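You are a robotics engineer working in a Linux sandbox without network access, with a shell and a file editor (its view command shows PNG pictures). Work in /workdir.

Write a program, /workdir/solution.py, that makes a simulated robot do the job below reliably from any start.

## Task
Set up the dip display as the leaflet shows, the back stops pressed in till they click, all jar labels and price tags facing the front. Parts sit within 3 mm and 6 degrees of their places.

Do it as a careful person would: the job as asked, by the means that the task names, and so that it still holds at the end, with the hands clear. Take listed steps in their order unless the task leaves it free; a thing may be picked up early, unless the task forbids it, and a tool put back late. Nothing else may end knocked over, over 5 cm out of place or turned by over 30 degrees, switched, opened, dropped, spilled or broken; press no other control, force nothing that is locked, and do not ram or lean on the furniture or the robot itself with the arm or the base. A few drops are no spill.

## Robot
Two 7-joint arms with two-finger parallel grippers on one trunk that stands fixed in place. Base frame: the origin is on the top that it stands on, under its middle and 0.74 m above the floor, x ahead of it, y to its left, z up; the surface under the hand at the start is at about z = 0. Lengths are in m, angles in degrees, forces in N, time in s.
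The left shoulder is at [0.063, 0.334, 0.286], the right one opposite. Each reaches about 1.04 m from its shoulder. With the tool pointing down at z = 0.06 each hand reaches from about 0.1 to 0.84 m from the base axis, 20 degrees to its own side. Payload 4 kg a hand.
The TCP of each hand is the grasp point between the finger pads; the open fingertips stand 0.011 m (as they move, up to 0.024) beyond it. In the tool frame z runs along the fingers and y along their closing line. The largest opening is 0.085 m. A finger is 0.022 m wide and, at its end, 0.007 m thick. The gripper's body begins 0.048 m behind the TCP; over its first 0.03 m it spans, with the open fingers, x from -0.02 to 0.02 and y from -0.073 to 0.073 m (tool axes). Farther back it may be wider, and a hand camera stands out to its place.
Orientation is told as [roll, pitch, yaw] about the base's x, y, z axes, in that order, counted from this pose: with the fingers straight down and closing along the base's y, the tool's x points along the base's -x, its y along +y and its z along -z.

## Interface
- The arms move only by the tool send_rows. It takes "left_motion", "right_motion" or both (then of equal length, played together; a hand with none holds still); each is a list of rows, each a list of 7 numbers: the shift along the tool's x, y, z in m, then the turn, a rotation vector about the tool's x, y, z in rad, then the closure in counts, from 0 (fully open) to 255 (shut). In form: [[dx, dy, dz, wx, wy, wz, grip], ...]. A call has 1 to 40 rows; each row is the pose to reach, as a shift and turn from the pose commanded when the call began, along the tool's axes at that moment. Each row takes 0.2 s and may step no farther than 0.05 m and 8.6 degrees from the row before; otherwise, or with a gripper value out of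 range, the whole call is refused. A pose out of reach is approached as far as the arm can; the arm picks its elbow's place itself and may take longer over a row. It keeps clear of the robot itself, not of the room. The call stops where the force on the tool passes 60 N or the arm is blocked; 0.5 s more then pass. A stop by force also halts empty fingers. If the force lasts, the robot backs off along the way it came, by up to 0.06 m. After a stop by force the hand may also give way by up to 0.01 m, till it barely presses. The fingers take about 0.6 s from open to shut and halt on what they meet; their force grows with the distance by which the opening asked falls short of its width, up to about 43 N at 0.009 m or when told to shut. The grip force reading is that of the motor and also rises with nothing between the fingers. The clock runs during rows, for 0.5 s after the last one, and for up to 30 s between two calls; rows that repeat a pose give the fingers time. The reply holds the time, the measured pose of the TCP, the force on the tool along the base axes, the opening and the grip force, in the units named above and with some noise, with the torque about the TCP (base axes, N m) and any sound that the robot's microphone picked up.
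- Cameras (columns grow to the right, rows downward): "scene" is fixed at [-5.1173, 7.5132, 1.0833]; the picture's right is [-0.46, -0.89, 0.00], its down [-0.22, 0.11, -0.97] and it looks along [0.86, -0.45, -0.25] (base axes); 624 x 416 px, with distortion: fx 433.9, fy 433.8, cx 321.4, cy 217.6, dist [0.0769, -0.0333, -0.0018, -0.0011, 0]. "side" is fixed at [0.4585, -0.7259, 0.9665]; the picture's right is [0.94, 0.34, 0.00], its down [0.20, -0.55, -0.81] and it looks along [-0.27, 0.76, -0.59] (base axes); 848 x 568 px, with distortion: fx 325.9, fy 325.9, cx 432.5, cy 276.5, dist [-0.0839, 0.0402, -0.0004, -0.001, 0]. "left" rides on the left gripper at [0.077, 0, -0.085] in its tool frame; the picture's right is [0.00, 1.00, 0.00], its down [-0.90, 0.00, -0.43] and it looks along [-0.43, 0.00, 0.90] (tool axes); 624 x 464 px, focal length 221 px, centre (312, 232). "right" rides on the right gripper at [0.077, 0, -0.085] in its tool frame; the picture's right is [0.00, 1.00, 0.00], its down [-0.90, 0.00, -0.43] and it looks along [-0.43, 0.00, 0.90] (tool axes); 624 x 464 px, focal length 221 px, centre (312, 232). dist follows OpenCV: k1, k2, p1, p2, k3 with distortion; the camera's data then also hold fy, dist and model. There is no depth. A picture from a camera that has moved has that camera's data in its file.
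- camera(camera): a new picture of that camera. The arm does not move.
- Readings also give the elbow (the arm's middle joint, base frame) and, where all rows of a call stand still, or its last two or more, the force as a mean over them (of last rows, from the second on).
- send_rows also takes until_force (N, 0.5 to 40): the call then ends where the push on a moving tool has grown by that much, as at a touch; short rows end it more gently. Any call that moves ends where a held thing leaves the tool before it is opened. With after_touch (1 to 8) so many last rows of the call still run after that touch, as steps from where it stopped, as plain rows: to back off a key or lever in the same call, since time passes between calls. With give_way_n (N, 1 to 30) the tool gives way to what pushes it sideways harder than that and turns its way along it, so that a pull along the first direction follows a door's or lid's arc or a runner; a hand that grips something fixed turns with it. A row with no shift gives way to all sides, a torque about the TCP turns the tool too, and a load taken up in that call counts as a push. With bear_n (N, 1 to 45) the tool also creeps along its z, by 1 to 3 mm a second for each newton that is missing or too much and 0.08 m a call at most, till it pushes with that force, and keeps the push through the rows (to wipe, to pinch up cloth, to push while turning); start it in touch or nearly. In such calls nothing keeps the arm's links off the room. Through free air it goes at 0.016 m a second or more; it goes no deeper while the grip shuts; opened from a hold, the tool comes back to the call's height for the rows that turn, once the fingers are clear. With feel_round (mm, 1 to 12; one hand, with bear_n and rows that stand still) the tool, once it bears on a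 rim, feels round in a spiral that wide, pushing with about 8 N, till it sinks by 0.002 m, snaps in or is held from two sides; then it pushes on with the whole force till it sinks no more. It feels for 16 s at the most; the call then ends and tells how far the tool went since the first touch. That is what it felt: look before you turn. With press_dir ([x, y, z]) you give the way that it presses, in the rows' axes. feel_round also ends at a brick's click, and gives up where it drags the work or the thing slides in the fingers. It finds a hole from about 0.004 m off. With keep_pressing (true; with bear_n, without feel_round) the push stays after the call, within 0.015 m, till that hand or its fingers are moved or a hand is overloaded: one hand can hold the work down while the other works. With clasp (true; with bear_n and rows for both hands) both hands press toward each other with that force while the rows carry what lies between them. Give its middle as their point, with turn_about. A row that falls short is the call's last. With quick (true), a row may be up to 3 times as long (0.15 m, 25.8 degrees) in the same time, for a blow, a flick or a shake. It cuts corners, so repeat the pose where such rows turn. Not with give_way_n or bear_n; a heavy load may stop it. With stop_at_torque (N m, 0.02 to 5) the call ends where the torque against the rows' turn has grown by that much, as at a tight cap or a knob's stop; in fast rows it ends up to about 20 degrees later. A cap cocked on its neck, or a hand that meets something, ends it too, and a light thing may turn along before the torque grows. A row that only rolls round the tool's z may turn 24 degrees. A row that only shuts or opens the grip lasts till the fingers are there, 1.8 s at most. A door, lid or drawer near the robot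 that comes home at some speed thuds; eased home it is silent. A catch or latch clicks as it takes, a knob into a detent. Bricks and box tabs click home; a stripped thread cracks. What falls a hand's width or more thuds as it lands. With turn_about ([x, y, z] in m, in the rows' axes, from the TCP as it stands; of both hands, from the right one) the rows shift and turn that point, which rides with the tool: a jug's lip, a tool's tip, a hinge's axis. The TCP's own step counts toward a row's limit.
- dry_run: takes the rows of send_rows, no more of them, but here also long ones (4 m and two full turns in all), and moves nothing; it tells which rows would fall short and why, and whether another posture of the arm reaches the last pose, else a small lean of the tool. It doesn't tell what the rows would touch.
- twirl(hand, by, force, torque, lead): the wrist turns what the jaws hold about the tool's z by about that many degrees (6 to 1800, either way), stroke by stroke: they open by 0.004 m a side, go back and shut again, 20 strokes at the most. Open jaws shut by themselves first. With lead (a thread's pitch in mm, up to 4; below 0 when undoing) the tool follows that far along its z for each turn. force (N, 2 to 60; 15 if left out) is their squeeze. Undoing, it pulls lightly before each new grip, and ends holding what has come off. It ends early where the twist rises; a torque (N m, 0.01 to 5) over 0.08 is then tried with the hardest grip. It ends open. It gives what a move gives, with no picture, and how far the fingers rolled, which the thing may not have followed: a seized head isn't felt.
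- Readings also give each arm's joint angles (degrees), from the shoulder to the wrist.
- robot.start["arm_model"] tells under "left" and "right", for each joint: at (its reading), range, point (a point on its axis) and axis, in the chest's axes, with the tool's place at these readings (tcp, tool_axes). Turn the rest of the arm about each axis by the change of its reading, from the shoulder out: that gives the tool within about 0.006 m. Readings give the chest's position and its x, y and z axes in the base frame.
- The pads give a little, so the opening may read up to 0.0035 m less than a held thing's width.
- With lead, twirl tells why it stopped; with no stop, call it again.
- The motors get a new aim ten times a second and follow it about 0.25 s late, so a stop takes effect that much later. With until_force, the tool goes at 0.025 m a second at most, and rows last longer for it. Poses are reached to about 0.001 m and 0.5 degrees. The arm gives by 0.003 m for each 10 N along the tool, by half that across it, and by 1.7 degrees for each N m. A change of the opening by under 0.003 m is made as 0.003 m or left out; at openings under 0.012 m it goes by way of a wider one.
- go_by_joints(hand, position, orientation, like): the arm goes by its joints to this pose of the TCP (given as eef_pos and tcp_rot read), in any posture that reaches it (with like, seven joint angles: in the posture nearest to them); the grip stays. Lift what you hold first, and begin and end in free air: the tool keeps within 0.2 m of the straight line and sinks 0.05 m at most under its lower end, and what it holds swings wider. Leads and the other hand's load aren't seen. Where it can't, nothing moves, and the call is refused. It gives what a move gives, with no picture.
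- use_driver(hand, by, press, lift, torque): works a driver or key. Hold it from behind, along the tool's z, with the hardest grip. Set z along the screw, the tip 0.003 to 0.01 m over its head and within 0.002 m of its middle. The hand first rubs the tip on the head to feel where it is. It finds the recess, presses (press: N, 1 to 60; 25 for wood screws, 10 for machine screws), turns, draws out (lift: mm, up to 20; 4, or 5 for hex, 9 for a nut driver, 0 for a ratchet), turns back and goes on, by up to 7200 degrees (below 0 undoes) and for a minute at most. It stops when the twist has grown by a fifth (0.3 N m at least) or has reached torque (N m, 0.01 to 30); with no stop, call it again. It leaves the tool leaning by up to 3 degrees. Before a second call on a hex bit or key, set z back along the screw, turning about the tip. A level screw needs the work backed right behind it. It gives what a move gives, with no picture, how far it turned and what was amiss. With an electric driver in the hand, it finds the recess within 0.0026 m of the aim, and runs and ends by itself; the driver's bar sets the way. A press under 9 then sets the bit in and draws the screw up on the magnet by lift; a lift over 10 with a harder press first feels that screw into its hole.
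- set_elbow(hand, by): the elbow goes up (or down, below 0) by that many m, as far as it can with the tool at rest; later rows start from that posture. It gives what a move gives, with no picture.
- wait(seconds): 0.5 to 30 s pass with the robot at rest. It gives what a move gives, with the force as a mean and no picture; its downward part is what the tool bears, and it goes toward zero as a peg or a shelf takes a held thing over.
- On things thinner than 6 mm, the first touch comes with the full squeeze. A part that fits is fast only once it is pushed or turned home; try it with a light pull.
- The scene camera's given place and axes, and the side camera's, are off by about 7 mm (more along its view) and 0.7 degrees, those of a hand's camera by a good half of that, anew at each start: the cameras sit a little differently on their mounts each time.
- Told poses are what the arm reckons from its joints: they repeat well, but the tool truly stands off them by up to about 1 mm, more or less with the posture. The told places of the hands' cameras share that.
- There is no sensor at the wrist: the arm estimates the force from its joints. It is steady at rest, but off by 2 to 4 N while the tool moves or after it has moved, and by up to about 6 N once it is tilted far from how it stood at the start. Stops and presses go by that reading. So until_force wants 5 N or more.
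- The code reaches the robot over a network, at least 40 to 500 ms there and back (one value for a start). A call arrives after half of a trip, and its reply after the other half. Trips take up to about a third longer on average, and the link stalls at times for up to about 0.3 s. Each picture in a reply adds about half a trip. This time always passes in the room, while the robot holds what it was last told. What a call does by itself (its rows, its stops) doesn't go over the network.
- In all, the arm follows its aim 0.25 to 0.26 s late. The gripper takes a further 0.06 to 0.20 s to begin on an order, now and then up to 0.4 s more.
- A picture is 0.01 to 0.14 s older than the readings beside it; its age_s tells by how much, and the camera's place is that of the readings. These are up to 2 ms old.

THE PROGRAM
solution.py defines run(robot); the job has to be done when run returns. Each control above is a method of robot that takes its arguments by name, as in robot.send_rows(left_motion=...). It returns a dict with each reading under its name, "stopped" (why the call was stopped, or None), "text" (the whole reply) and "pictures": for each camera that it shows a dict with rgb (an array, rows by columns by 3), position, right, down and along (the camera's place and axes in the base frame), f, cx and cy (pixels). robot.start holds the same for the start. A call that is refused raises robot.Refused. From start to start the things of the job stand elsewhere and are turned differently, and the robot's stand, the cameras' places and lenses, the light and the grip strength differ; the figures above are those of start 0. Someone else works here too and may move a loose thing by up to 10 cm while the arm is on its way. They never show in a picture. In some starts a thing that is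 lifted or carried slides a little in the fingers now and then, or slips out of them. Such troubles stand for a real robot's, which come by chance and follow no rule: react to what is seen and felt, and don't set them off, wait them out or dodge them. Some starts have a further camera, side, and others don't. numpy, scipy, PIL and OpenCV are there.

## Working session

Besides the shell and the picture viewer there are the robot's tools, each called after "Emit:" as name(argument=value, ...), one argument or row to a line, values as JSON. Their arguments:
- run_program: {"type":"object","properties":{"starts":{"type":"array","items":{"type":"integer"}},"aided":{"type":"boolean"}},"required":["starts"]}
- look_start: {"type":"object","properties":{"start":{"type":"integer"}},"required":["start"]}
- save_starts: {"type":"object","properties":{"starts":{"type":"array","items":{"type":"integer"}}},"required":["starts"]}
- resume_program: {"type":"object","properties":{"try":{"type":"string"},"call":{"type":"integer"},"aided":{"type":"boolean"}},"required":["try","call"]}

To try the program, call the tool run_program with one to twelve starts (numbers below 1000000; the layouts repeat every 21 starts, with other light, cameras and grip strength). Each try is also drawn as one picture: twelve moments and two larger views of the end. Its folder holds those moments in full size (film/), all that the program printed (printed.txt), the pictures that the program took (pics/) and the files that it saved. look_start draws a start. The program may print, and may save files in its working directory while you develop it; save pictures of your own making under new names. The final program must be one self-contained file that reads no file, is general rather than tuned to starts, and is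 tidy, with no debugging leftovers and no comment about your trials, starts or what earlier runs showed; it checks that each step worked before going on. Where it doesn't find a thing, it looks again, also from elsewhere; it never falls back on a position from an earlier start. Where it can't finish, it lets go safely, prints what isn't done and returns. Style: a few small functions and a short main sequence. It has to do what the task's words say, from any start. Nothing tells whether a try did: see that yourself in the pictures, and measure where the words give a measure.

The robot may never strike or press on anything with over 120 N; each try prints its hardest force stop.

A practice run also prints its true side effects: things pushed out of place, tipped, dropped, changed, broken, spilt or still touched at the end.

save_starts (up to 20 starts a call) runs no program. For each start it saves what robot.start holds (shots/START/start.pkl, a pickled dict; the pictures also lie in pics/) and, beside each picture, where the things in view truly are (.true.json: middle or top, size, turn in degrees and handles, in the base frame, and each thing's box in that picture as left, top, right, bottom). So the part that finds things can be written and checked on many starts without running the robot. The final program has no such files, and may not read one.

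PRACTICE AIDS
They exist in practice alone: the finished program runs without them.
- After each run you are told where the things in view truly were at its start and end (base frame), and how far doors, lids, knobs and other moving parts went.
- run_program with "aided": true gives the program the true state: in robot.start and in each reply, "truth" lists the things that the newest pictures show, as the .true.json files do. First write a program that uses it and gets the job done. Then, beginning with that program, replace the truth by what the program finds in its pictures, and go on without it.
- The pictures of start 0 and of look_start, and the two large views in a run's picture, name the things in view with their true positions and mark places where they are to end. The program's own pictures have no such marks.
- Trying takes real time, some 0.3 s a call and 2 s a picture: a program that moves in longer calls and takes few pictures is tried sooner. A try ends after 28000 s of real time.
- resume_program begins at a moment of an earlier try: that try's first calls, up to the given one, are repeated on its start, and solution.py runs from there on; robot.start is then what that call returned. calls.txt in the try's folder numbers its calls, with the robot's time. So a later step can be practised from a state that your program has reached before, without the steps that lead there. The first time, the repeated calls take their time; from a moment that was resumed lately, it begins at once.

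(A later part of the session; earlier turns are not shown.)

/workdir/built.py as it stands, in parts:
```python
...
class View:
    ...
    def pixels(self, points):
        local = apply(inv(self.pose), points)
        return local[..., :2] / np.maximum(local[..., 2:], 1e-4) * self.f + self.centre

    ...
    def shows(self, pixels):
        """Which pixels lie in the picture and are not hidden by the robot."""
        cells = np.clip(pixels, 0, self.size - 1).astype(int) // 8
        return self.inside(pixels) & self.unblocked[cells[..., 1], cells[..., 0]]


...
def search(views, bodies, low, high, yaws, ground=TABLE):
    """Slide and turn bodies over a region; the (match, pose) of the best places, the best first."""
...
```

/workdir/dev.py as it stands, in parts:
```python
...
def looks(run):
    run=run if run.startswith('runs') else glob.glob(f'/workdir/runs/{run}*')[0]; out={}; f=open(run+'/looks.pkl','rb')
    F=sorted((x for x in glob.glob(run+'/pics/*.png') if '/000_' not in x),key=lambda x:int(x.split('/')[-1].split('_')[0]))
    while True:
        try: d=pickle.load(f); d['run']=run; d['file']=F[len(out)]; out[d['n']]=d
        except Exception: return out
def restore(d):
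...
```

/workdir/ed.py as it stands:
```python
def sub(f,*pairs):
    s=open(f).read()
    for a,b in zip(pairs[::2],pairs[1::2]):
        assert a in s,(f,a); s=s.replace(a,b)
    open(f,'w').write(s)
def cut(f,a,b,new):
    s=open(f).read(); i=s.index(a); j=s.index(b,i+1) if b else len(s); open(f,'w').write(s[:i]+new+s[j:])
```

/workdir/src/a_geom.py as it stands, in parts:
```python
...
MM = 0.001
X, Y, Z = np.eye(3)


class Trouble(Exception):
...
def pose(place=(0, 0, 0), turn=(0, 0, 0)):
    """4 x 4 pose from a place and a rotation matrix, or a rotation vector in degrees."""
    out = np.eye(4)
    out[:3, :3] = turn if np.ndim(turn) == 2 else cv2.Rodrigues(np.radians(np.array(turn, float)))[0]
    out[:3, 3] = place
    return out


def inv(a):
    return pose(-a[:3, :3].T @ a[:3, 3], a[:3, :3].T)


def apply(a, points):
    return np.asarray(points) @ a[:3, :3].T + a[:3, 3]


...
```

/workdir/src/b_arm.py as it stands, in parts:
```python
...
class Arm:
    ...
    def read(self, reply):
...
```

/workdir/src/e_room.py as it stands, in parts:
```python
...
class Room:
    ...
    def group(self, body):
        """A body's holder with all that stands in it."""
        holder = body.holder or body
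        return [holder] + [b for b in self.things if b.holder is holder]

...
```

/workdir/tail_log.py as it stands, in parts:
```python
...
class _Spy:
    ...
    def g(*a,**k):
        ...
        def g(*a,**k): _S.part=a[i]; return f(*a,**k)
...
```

```bash
cd /workdir/runs && sed -n '/install.*tag green/,$p' 017_start22/log.txt | cut -c1-330; sed -n '/install.*tag green/,$p' 017_start25/log.txt | cut -c1-200 | tail -22; grep -A22 "install.*fence" 017_start22/log.txt | cut -c1-170
```

```text
> install #585 t=841 tag green [-114.  -68.    4.]/0.0
 = next_move green tag@[  87.5 -633.7    5.2]/8 [ 126.  -318.5    3.6]/-0.0 -> 13.9 green tag@[  87.5 -633.7    5.2]/8 right grasp(w9 [ 0. -1. 55.] lean2) [360. 240.   0.]/60.0 (17.3s)
 > pick #585 t=841 right green tag@[  87.5 -633.7    5.2]/8 grasp(w9 [ 0. -1. 55.] lean2)
  look #591 right (pick) green tag true-est [ 0.5  0.6 -0.2] yaw -0.5 tilt 0
  = align green tag@[  87.5 -633.7    5.2]/8 -> [ 1.  -0.2 -0.1]/-0.1 (0.1s)
  = measure green tag@[  87.8 -633.9    5.5]/7 -> green tag@[  87.7 -634.9    5. ]/8 (0.0s)
      #593 t=872 send_rows right 10 [  87.9 -634.1   59.9] F [1.4, 0.1, -0.8] gap 0.0195  
 > put #598 t=877 right grasp(w9 [ 0. -1. 55.] lean2) [360. 240.   0.]/60.0 [360. 240.   0.]/60.0
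      #599 dry right right hand would fall short: row 23, 24, 25, 26 (row 23: joint 6 at its end (1 is at the shoulder); short by 0.035 m and 1.0 degrees; another posture of the arm reaches the last pose)
      #600 dry right right hand would fall short: row 23, 24, 25, 26 (row 23: joint 6 at its end (1 is at the shoulder); short by 0.035 m and 1.0 degrees; another posture of the arm reaches the last pose)
      #606 t=903 send_rows right 12 [361.  238.7  82.1] F [-0.3, 1.3, -0.8] gap 0.0089  
      #610 t=908 send_rows right 15 [360.3 240.5  55.7] F [-0.5, 0.7, -0.8] gap 0.0089 stopped in row 8 (right hand): touch 
 = next_move green tag@[360. 240.   0.]/60 [ 126.  -318.5    3.6]/-0.0 -> 6.86 green tag@[360. 240.   0.]/60 left grasp(w56 [ 7.  0. 51.] lean22) [ 126.  -318.5   10.6]/-0.0 (1.9s)
 > pick #612 t=911 left green tag@[360. 240.   0.]/60 grasp(w56 [ 7.  0. 51.] lean22)
      #613 dry right right hand would fall short: row 1, 2 (row 1: joint 4, 6 at its end (1 is at the shoulder); short by 0.019 m and 0.0 degrees; another posture of the arm reaches the last pose)
      #614 dry right right hand would fall short: row 1, 2 (row 1: joint 4, 6 at its end (1 is at the shoulder); short by 0.019 m and 0.0 degrees; another posture of the arm reaches the last pose)
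  look #625 left (pick) green tag true-est [-1. -0.  0.] yaw 0.0 tilt 0
  = align green tag@[360. 240.   0.]/60 -> [ 0.6 -3.6 -0.8]/0.4 (0.0s)
  = measure green tag@[359.  238.9  -0.8]/60 -> green tag@[358.7 238.3  -0.9]/60 (0.0s)
      #627 t=936 send_rows left 10 [362.5 245.1  50. ] F [-0.4, -0.5, -0.3] gap 0.0617  
 > put #632 t=941 left grasp(w56 [ 7.  0. 51.] lean22) [ 126.  -318.5   10.6]/-0.0 [ 126.  -318.5    3.6]/-0.0
      #633 dry left left hand would fall short: row 29 (row 29: the arm would meet the robot's body; short by 0.018 m and 0.0 degrees; no clear posture reaches the last pose from here)
      #634 dry left left hand would fall short: row 27, 28, 29 (row 27: joint 4, 6 at its end (1 is at the shoulder); short by 0.023 m and 2.0 degrees; no clear posture reaches the last pose from here)
  > swing #634 t=941 left [ 132.6 -318.6   88.4]/0.0
      !! refused go_by_joints it found no way there; nothing moved
  !! swing: Trouble the left hand finds no way: it found no way there; nothing moved
 !! put: Trouble the left hand finds no way: it found no way there; nothing moved
 > put #635 t=944 left grasp(w56 [ 7.  0. 51.] lean22) [360. 240.   0.]/60.0 [360. 240.   0.]/60.0
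      #638 t=951 send_rows left 12 [362.6 245.2  77. ] F [-0.1, 0.7, -0.6] gap 0.0561  
      #642 t=956 send_rows left 15 [363.3 246.5  49.8] F [-0.8, 0.2, -0.8] gap 0.0561 stopped in row 8 (left hand): touch 
the left hand finds no way: it found no way there; nothing moved
 = next_move green tag@[360. 240.   0.]/60 [ 126.  -318.5    3.6]/-0.0 -> inf None None None None (18.8s)
no hand can bring the green tag to its place
 = next_move green tag@[360. 240.   0.]/60 [ 126.  -318.5    3.6]/-0.0 -> 5.86 green tag@[360. 240.   0.]/60 left grasp(w56 [ 7.  0. 51.] lean22) [ 126.  -318.5   10.6]/-0.0 (1.9s)
 > pick #644 t=958 left green tag@[360. 240.   0.]/60 grasp(w56 [ 7.  0. 51.] lean22)
  look #646 left (pick) green tag true-est [-0.  2.  0.] yaw 0.0 tilt 0
  = align green tag@[360. 240.   0.]/60 -> [-0.8  1.7 -0.8]/-0.2 (0.0s)
  = measure green tag@[360.1 240.4  -0.8]/60 -> green tag@[359.9 240.   -0.9]/60 (0.0s)
      #648 t=982 send_rows left 10 [363.7 245.9  50.8] F [0.0, 1.8, -0.1] gap 0.0607  
 > put #653 t=989 left grasp(w56 [ 7.  0. 51.] lean22) [ 126.  -318.5   10.6]/-0.0 [ 126.  -318.5    3.6]/-0.0
      #658 t=1001 send_rows left 12 [ 135.6 -318.6  105.3] F [0.5, -0.4, 0.5] gap 0.0561  
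  look #660 left (put) green tag* true-est [ 1.6 -0.3  0.6] yaw 0.2 tilt 0
  = align base@[ 240.  -250.5   -0.5]/-0 -> [ 0.6  0.7 -1.7]/-0.3 (0.1s)
      #664 t=1006 send_rows left 15 [ 134.5 -318.4  122.6] F [-0.8, -0.5, 0.2] gap 0.0561  
 !! put: Trouble the left hand did not get through: out of reach
 > put #667 t=1008 left grasp(w56 [ 7.  0. 51.] lean22) [360. 240.   0.]/60.0 [360. 240.   0.]/60.0
      #668 dry left left hand would fall short: row 1 (row 1: the arm would meet the other arm; short by 0.054 m and 0.0 degrees; another posture of the arm reaches the last pose)
      #673 t=1021 send_rows left 12 [364.  246.1  77.5] F [0.0, 0.3, 0.0] gap 0.0561  
      #677 t=1026 send_rows left 15 [364.2 246.3  49.6] F [-0.4, -0.2, -0.4] gap 0.0561 stopped in row 8 (left hand): touch 
the left hand did not get through: out of reach
 = next_move green tag@[360. 240.   0.]/60 [ 125.1 -318.4    3.3]/-0.3 -> inf None None None None (19.1s)
no hand can bring the green tag to its place
 = next_move green tag@[360. 240.   0.]/60 [ 125.1 -318.4    3.3]/-0.3 -> 5.85 green tag@[360. 240.   0.]/60 left grasp(w56 [ 7.  0. 51.] lean22) [ 125.1 -318.4   10.3]/-0.3 (1.9s)
 > pick #679 t=1028 left green tag@[360. 240.   0.]/60 grasp(w56 [ 7.  0. 51.] lean22)
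  look #681 left (pick) green tag true-est [1. 2. 0.] yaw 0.0 tilt 0
  = align green tag@[360. 240.   0.]/60 -> [ 3.5 -3.3 -0.8]/0.6 (0.0s)
  = measure green tag@[360.8 240.7  -0.8]/61 -> green tag@[360.5 240.2  -0.9]/61 (0.0s)
      #683 t=1053 send_rows left 10 [364.8 246.2  50.6] F [0.9, 1.6, -1.2] gap 0.0607  
 > put #688 t=1059 left grasp(w56 [ 7.  0. 51.] lean22) [ 125.1 -318.4   10.3]/-0.3 [ 125.1 -318.4    3.3]/-0.3
      #689 dry left left hand would fall short: row 26, 27, 28 (row 26: the arm would meet the other arm; short by 0.01 m and 1.0 degrees; no clear posture reaches the last pose from here; it does with the tool turned by [-28.0, 0.0, 11.0] degrees about the base axes)
      #690 dry left left hand would fall short: row 27, 28, 29 (row 27: the arm would meet the other arm; short by 0.007 m and 0.0 degrees; no clear posture reaches the last pose from here; it does with the tool turned by [-28.0, 0.0, 11.0] degrees about the base axes)
      #691 dry left left hand would fall short: row 28, 29, 30 (row 28: the arm would meet the other arm; short by 0.012 m and 1.0 degrees; no clear posture reaches the last pose from here; it does with the tool turned by [-28.0, 0.0, 11.0] degrees about the base axes)
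      #692 dry left left hand would fall short: row 28 (row 28: the arm would meet the other arm; short by 0.068 m and 0.0 degrees; no clear posture reaches the last pose from here; it does with the tool turned by [-28.0, 0.0, 11.0] degrees about the base axes)
      #693 dry left left hand would fall short: row 29 (row 29: the arm would meet the other arm; short by 0.049 m and 0.0 degrees; no clear posture reaches the last pose from here; it does with the tool turned by [-28.0, 0.0, 11.0] degrees about the base axes)
  > swing #693 t=1059 left [ 131.8 -318.3  163.8]/-0.3
      #695 t=1066 go_by_joints left  [ 130.9 -318.6  249.8] F [0.7, 0.4, -2.0] gap 0.0561  
      #696 t=1068 send_rows left 12 [ 131.8 -318.   231.7] F [0.0, 0.9, 1.0] gap 0.0561  
  look #698 left (put) green tag* true-est [1.1 0.2 1.8] yaw 0.1 tilt 0
  = align base@[ 239.4 -251.    -1. ]/-0 -> [-0.9 -0.7  0.9]/0.2 (0.1s)
      #702 t=1074 send_rows left 15 [ 132.5 -318.3  230.3] F [-0.4, 0.9, 1.3] gap 0.0561  
 !! put: Trouble the left hand did not get through: out of reach
 > put #705 t=1076 left grasp(w56 [ 7.  0. 51.] lean22) [360. 240.   0.]/60.0 [360. 240.   0.]/60.0
      #709 t=1087 send_rows left 12 [363.4 245.9  78.3] F [-0.3, 0.5, -1.3] gap 0.0561  
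      #713 t=1092 send_rows left 15 [363.8 245.9  50.4] F [-0.2, 0.2, -1.7] gap 0.0561 stopped in row 8 (left hand): touch 
the left hand did not get through: out of reach
 = next_move green tag@[360. 240.   0.]/60 [ 125.5 -318.6    3.2]/-0.0 -> inf None None None None (21.9s)
no hand can bring the green tag to its place
!! install: Trouble the tag is not in its place
Not done: the tag is not in its place
END t=1094 cpu=132 calls=715
  = align base@[290.  200.1  -0.3]/-0 -> [ 0.2 -0.1 -1. ]/0.1 (0.2s)
      #694 t=881 send_rows right 15 [170.7 138.2  62.3] F [-2.0, -1.7, 1.2] gap 0.0088  
 look #702 right (peek) green tag true-est [ 0.1 -0.4  1. ] yaw 0.0 tilt 0
  = align base@[289.9 200.3  -0.1]/-0 -> [ 0.4 -0.5 -0.1]/-0.0 (0.2s)
  = measure green tag@[176.3 131.9   3.8]/-0 -> green tag@[175.  131.5   1.4]/0 (0.0s)
 !! inspect: Trouble the green tag is 4 mm out of place
the green tag is 4 mm out of place
 = next_move green tag@[175.  131.5   1.4]/0 [176.3 131.9   3.8]/-0.0 -> inf None None None None (57.0s)
no hand can bring the green tag to its place
 = next_move green tag@[175.  131.5   1.4]/0 [176.3 131.9   3.8]/-0.0 -> inf None None None None (56.5s)
no hand can bring the green tag to its place
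 = next_move green tag@[175.  131.5   1.4]/0 [176.3 131.9   3.8]/-0.0 -> inf None None None None (56.5s)
no hand can bring the green tag to its place
 = next_move green tag@[175.  131.5   1.4]/0 [176.3 131.9   3.8]/-0.0 -> inf None None None None (63.4s)
no hand can bring the green tag to its place
 = next_move green tag@[175.  131.5   1.4]/0 [176.3 131.9   3.8]/-0.0 -> inf None None None None (63.5s)
no hand can bring the green tag to its place
 = next_move green tag@[175.  131.5   1.4]/0 [176.3 131.9   3.8]/-0.0 -> inf None None None None (63.5s)
no hand can bring the green tag to its place
!! install: Trouble the tag is not in its place
Not done: the tag is not in its place
END t=891 cpu=417 calls=702
> install #298 t=410 fence None [-87.   0.   6.]/0.0
 = next_move fence@[175.3  91.9   5.5]/117 [ 153.  -250.6    6.3]/-0.1 -> 4.69 fence@[175.3  91.9   5.5]/117 left grasp(w4 [ 0. 71. 44.] lean10) [ 153.  -250.6    6.3]/-0
 > pick #298 t=410 left fence@[175.3  91.9   5.5]/117 grasp(w4 [ 0. 71. 44.] lean10)
      #299 t=412 set_elbow right 0.02109440265623752 [ 293.4 -182.7  116.4] F [0.5, 1.5, -0.2] gap 0.0  
  look #308 left (pick) fence true-est [-0.3  0.1  0.5] yaw -0.5 tilt 0
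  = align fence@[175.3  91.9   5.5]/117 -> [0.5 0.5 0.3]/0.1 (0.0s)
  = measure fence@[175.6  92.7   6.1]/118 -> fence@[175.6  92.4  31.4]/118 (0.0s)
      #310 t=432 send_rows left 10 [112.9  59.9  50.8] F [0.7, -1.9, 2.4] gap 0.0165  
 > put #315 t=437 left grasp(w4 [ 0. 71. 44.] lean10) [ 153.  -250.6    6.3]/-0.1 [ 153.  -250.6    6.3]/-0.1
      #319 t=446 send_rows left 12 [ 153.3 -180.4  118.3] F [-1.2, -0.4, 0.5] gap 0.004  
  look #320 left (put) fence* true-est [0.1 0.8 0.2] yaw 0.2 tilt 0
  = align base@[ 239.9 -250.7   -0. ]/-0 -> [-0.5 -0.2 -0.9]/0.1 (0.2s)
      #324 t=452 send_rows left 15 [ 152.6 -180.3   50.8] F [0.0, -0.2, 2.3] gap 0.004 stopped in row 16 (left hand): touch 
 look #332 left (peek) fence true-est [ 0.1  0.6 -0.3] yaw -0.0 tilt 0
  = align base@[ 239.8 -250.6    0. ]/0 -> [ 0.5  0.5 -1. ]/-0.1 (0.1s)
  = measure fence@[ 152.7 -250.5    5.7]/-0 -> fence@[ 151.9 -249.5    9. ]/-0 (0.0s)
 !! inspect: Trouble the fence is 5 mm out of place
the fence is 5 mm out of place
 = next_move fence@[ 151.9 -249.5    9. ]/-0 [ 152.7 -250.5    5.7]/-0.1 -> 2.52 fence@[ 151.9 -249.5    9. ]/-0 left grasp(w4 [ 0. 68. 45.] lean0) [ 152.7 -250.5    5.7]
 > pick #332 t=462 left fence@[ 151.9 -249.5    9. ]/-0 grasp(w4 [ 0. 68. 45.] lean0)
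  look #337 left (pick) fence true-est [ 0.1 -0.3 -3. ] yaw 0.0 tilt 0
  = align fence@[ 151.9 -249.5    9. ]/-0 -> [-0.7 -0.3  0. ]/0.1 (0.2s)
  = measure fence@[ 151.7 -249.5    9.2]/0 -> fence@[ 151.7 -249.5    9.2]/0 (0.0s)
```

```bash
cd /workdir && python - <<'E'
from ed import *
sub('src/a_geom.py','''def inv(a):
    return pose(-a[:3, :3].T @ a[:3, 3], a[:3, :3].T)


''','','X, Y, Z = np.eye(3)\n','X, Y, Z = np.eye(3)\ninv = np.linalg.inv\n')
E
cat > t36.py <<'E'
import re,glob,numpy as np
for f in sorted(glob.glob('runs/01[67]*/log.txt')):
    t=open(f).read(); o=[]
    for m in re.finditer(r'> pick #\d+ t=\d+ (\w+) (\w+) jar@.*?lean(\d+)\)\n(.*?)(?=> pick|\Z)',t,re.S):
        b=m.group(4); a=re.search(r'\(pick\).*?%s jar true-est \[(.*?)\] yaw (\S+)'%m.group(2),b); p=re.search(r'\((put|bring)\).*?%s jar\*? true-est \[(.*?)\] yaw (\S+)'%m.group(2),b); g=re.findall(r'gap (\S+)',b)
        if a and p and len(g)>1: o.append('%s l%s %+.1f>%+.1f %s'%(m.group(1)[0],m.group(3),float(a.group(2)),float(p.group(3))-float(a.group(2)),g[1][3:]))
    print(f[5:16],' | '.join(o))
E
python t36.py; ls pics start0/pics; python - <<'E'
import cv2,glob
from dev import *
L=looks('017_start28'); out=[]
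for n,d in L.items():
    v,W,h=restore(d); base=[b for b in W if b.kind=='base']
    if not base: continue
    P=apply(base[0].pose,[0.34,0.0,0.133]); u=v.pixels(P); loc=apply(inv(v.pose),P)
    if v.shows(u) and loc[2]>0: out.append((np.linalg.norm(loc),n,d['file'],u))
print(sorted(out)[:5])
E
```

```text
016_start21 
016_start22 r l20 -0.7>-0.5 455 | r l10 +0.5>+0.5 561 | r l10 -0.4>-0.4 452 | r l0 -0.5>+5.5 452 | l l0 +5.0>-0.7 455 | r l20 -0.4>-0.7 455 | r l20 -0.3>+0.3 452
016_start23 l l10 -0.3>+0.2 562 | l l10 +1.0>-0.3 455 | l l0 -0.2>-0.8 559 | r l0 -1.2>+0.4 451 | r l0 -0.3>-0.2 451
016_start28 r l10 +0.5>-0.5 455
017_start21 l l0 -0.7>+0.9 455 | l l0 -0.2>+0.4 459 | r l0 -0.4>-0.6 452 | r l10 +0.2>-1.0 452 | r l0 -0.5>-0.3 449
017_start22 r l20 -1.3>+0.5 452 | r l10 +0.1>+0.2 455 | r l10 +1.6>+0.3 455 | l l0 -2.0>+0.2 455 | r l20 -2.3>-0.5 455 | r l20 +0.7>+0.2 452
017_start24 r l0 +0.9>-0.1 456 | l l10 +0.8>+0.2 456 | l l0 -0.1>+0.1 456 | r l0 +1.4>-0.3 452 | r l10 +1.8>-0.6 452 | r l0 +0.9>+0.3 452
017_start25 l l10 -1.7>+0.1 456 | l l10 -2.6>-0.3 456 | l l0 -0.7>-0.3 456 | r l0 +1.4>-0.1 452 | r l0 -0.9>+0.1 452 | r l0 +0.1>-0.1 452
017_start27 l l10 -0.1>-0.2 455 | l l10 +0.1>+0.7 455 | l l0 -1.6>-5.3 452 | r l0 -0.3>+0.2 452 | r l0 -1.6>+0.3 452 | r l20 +0.0>-1.0 455
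017_start28 r l10 -1.2>+0.0 56 | r l0 +0.8>-0.1 455 | r l10 -0.6>-0.6 452 | r l10 +0.6>+0.2 452
pics:

start0/pics:
000_left.json
000_left.png
000_right.json
000_right.png
000_scene.json
000_scene.png
000_side.json
000_side.png
[(np.float64(0.3862500442637197), 78, '/workdir/runs/017_start28/pics/099_left.png', array([396.6732, 379.5694])), (np.float64(0.386433846702079), 69, '/workdir/runs/017_start28/pics/088_left.png', array([ 41.9128, 299.7707])), (np.float64(0.4629143758488095), 659, '/workdir/runs/017_start28/pics/718_right.png', array([312.2933, 304.1915])), (np.float64(0.5286694962137712), 43, '/workdir/runs/017_start28/pics/054_right.png', array([200.6269, 273.6949])), (np.float64(0.6019361621176583), 338, '/workdir/runs/017_start28/pics/384_right.png', array([314.1029, 379.1459]))]
```

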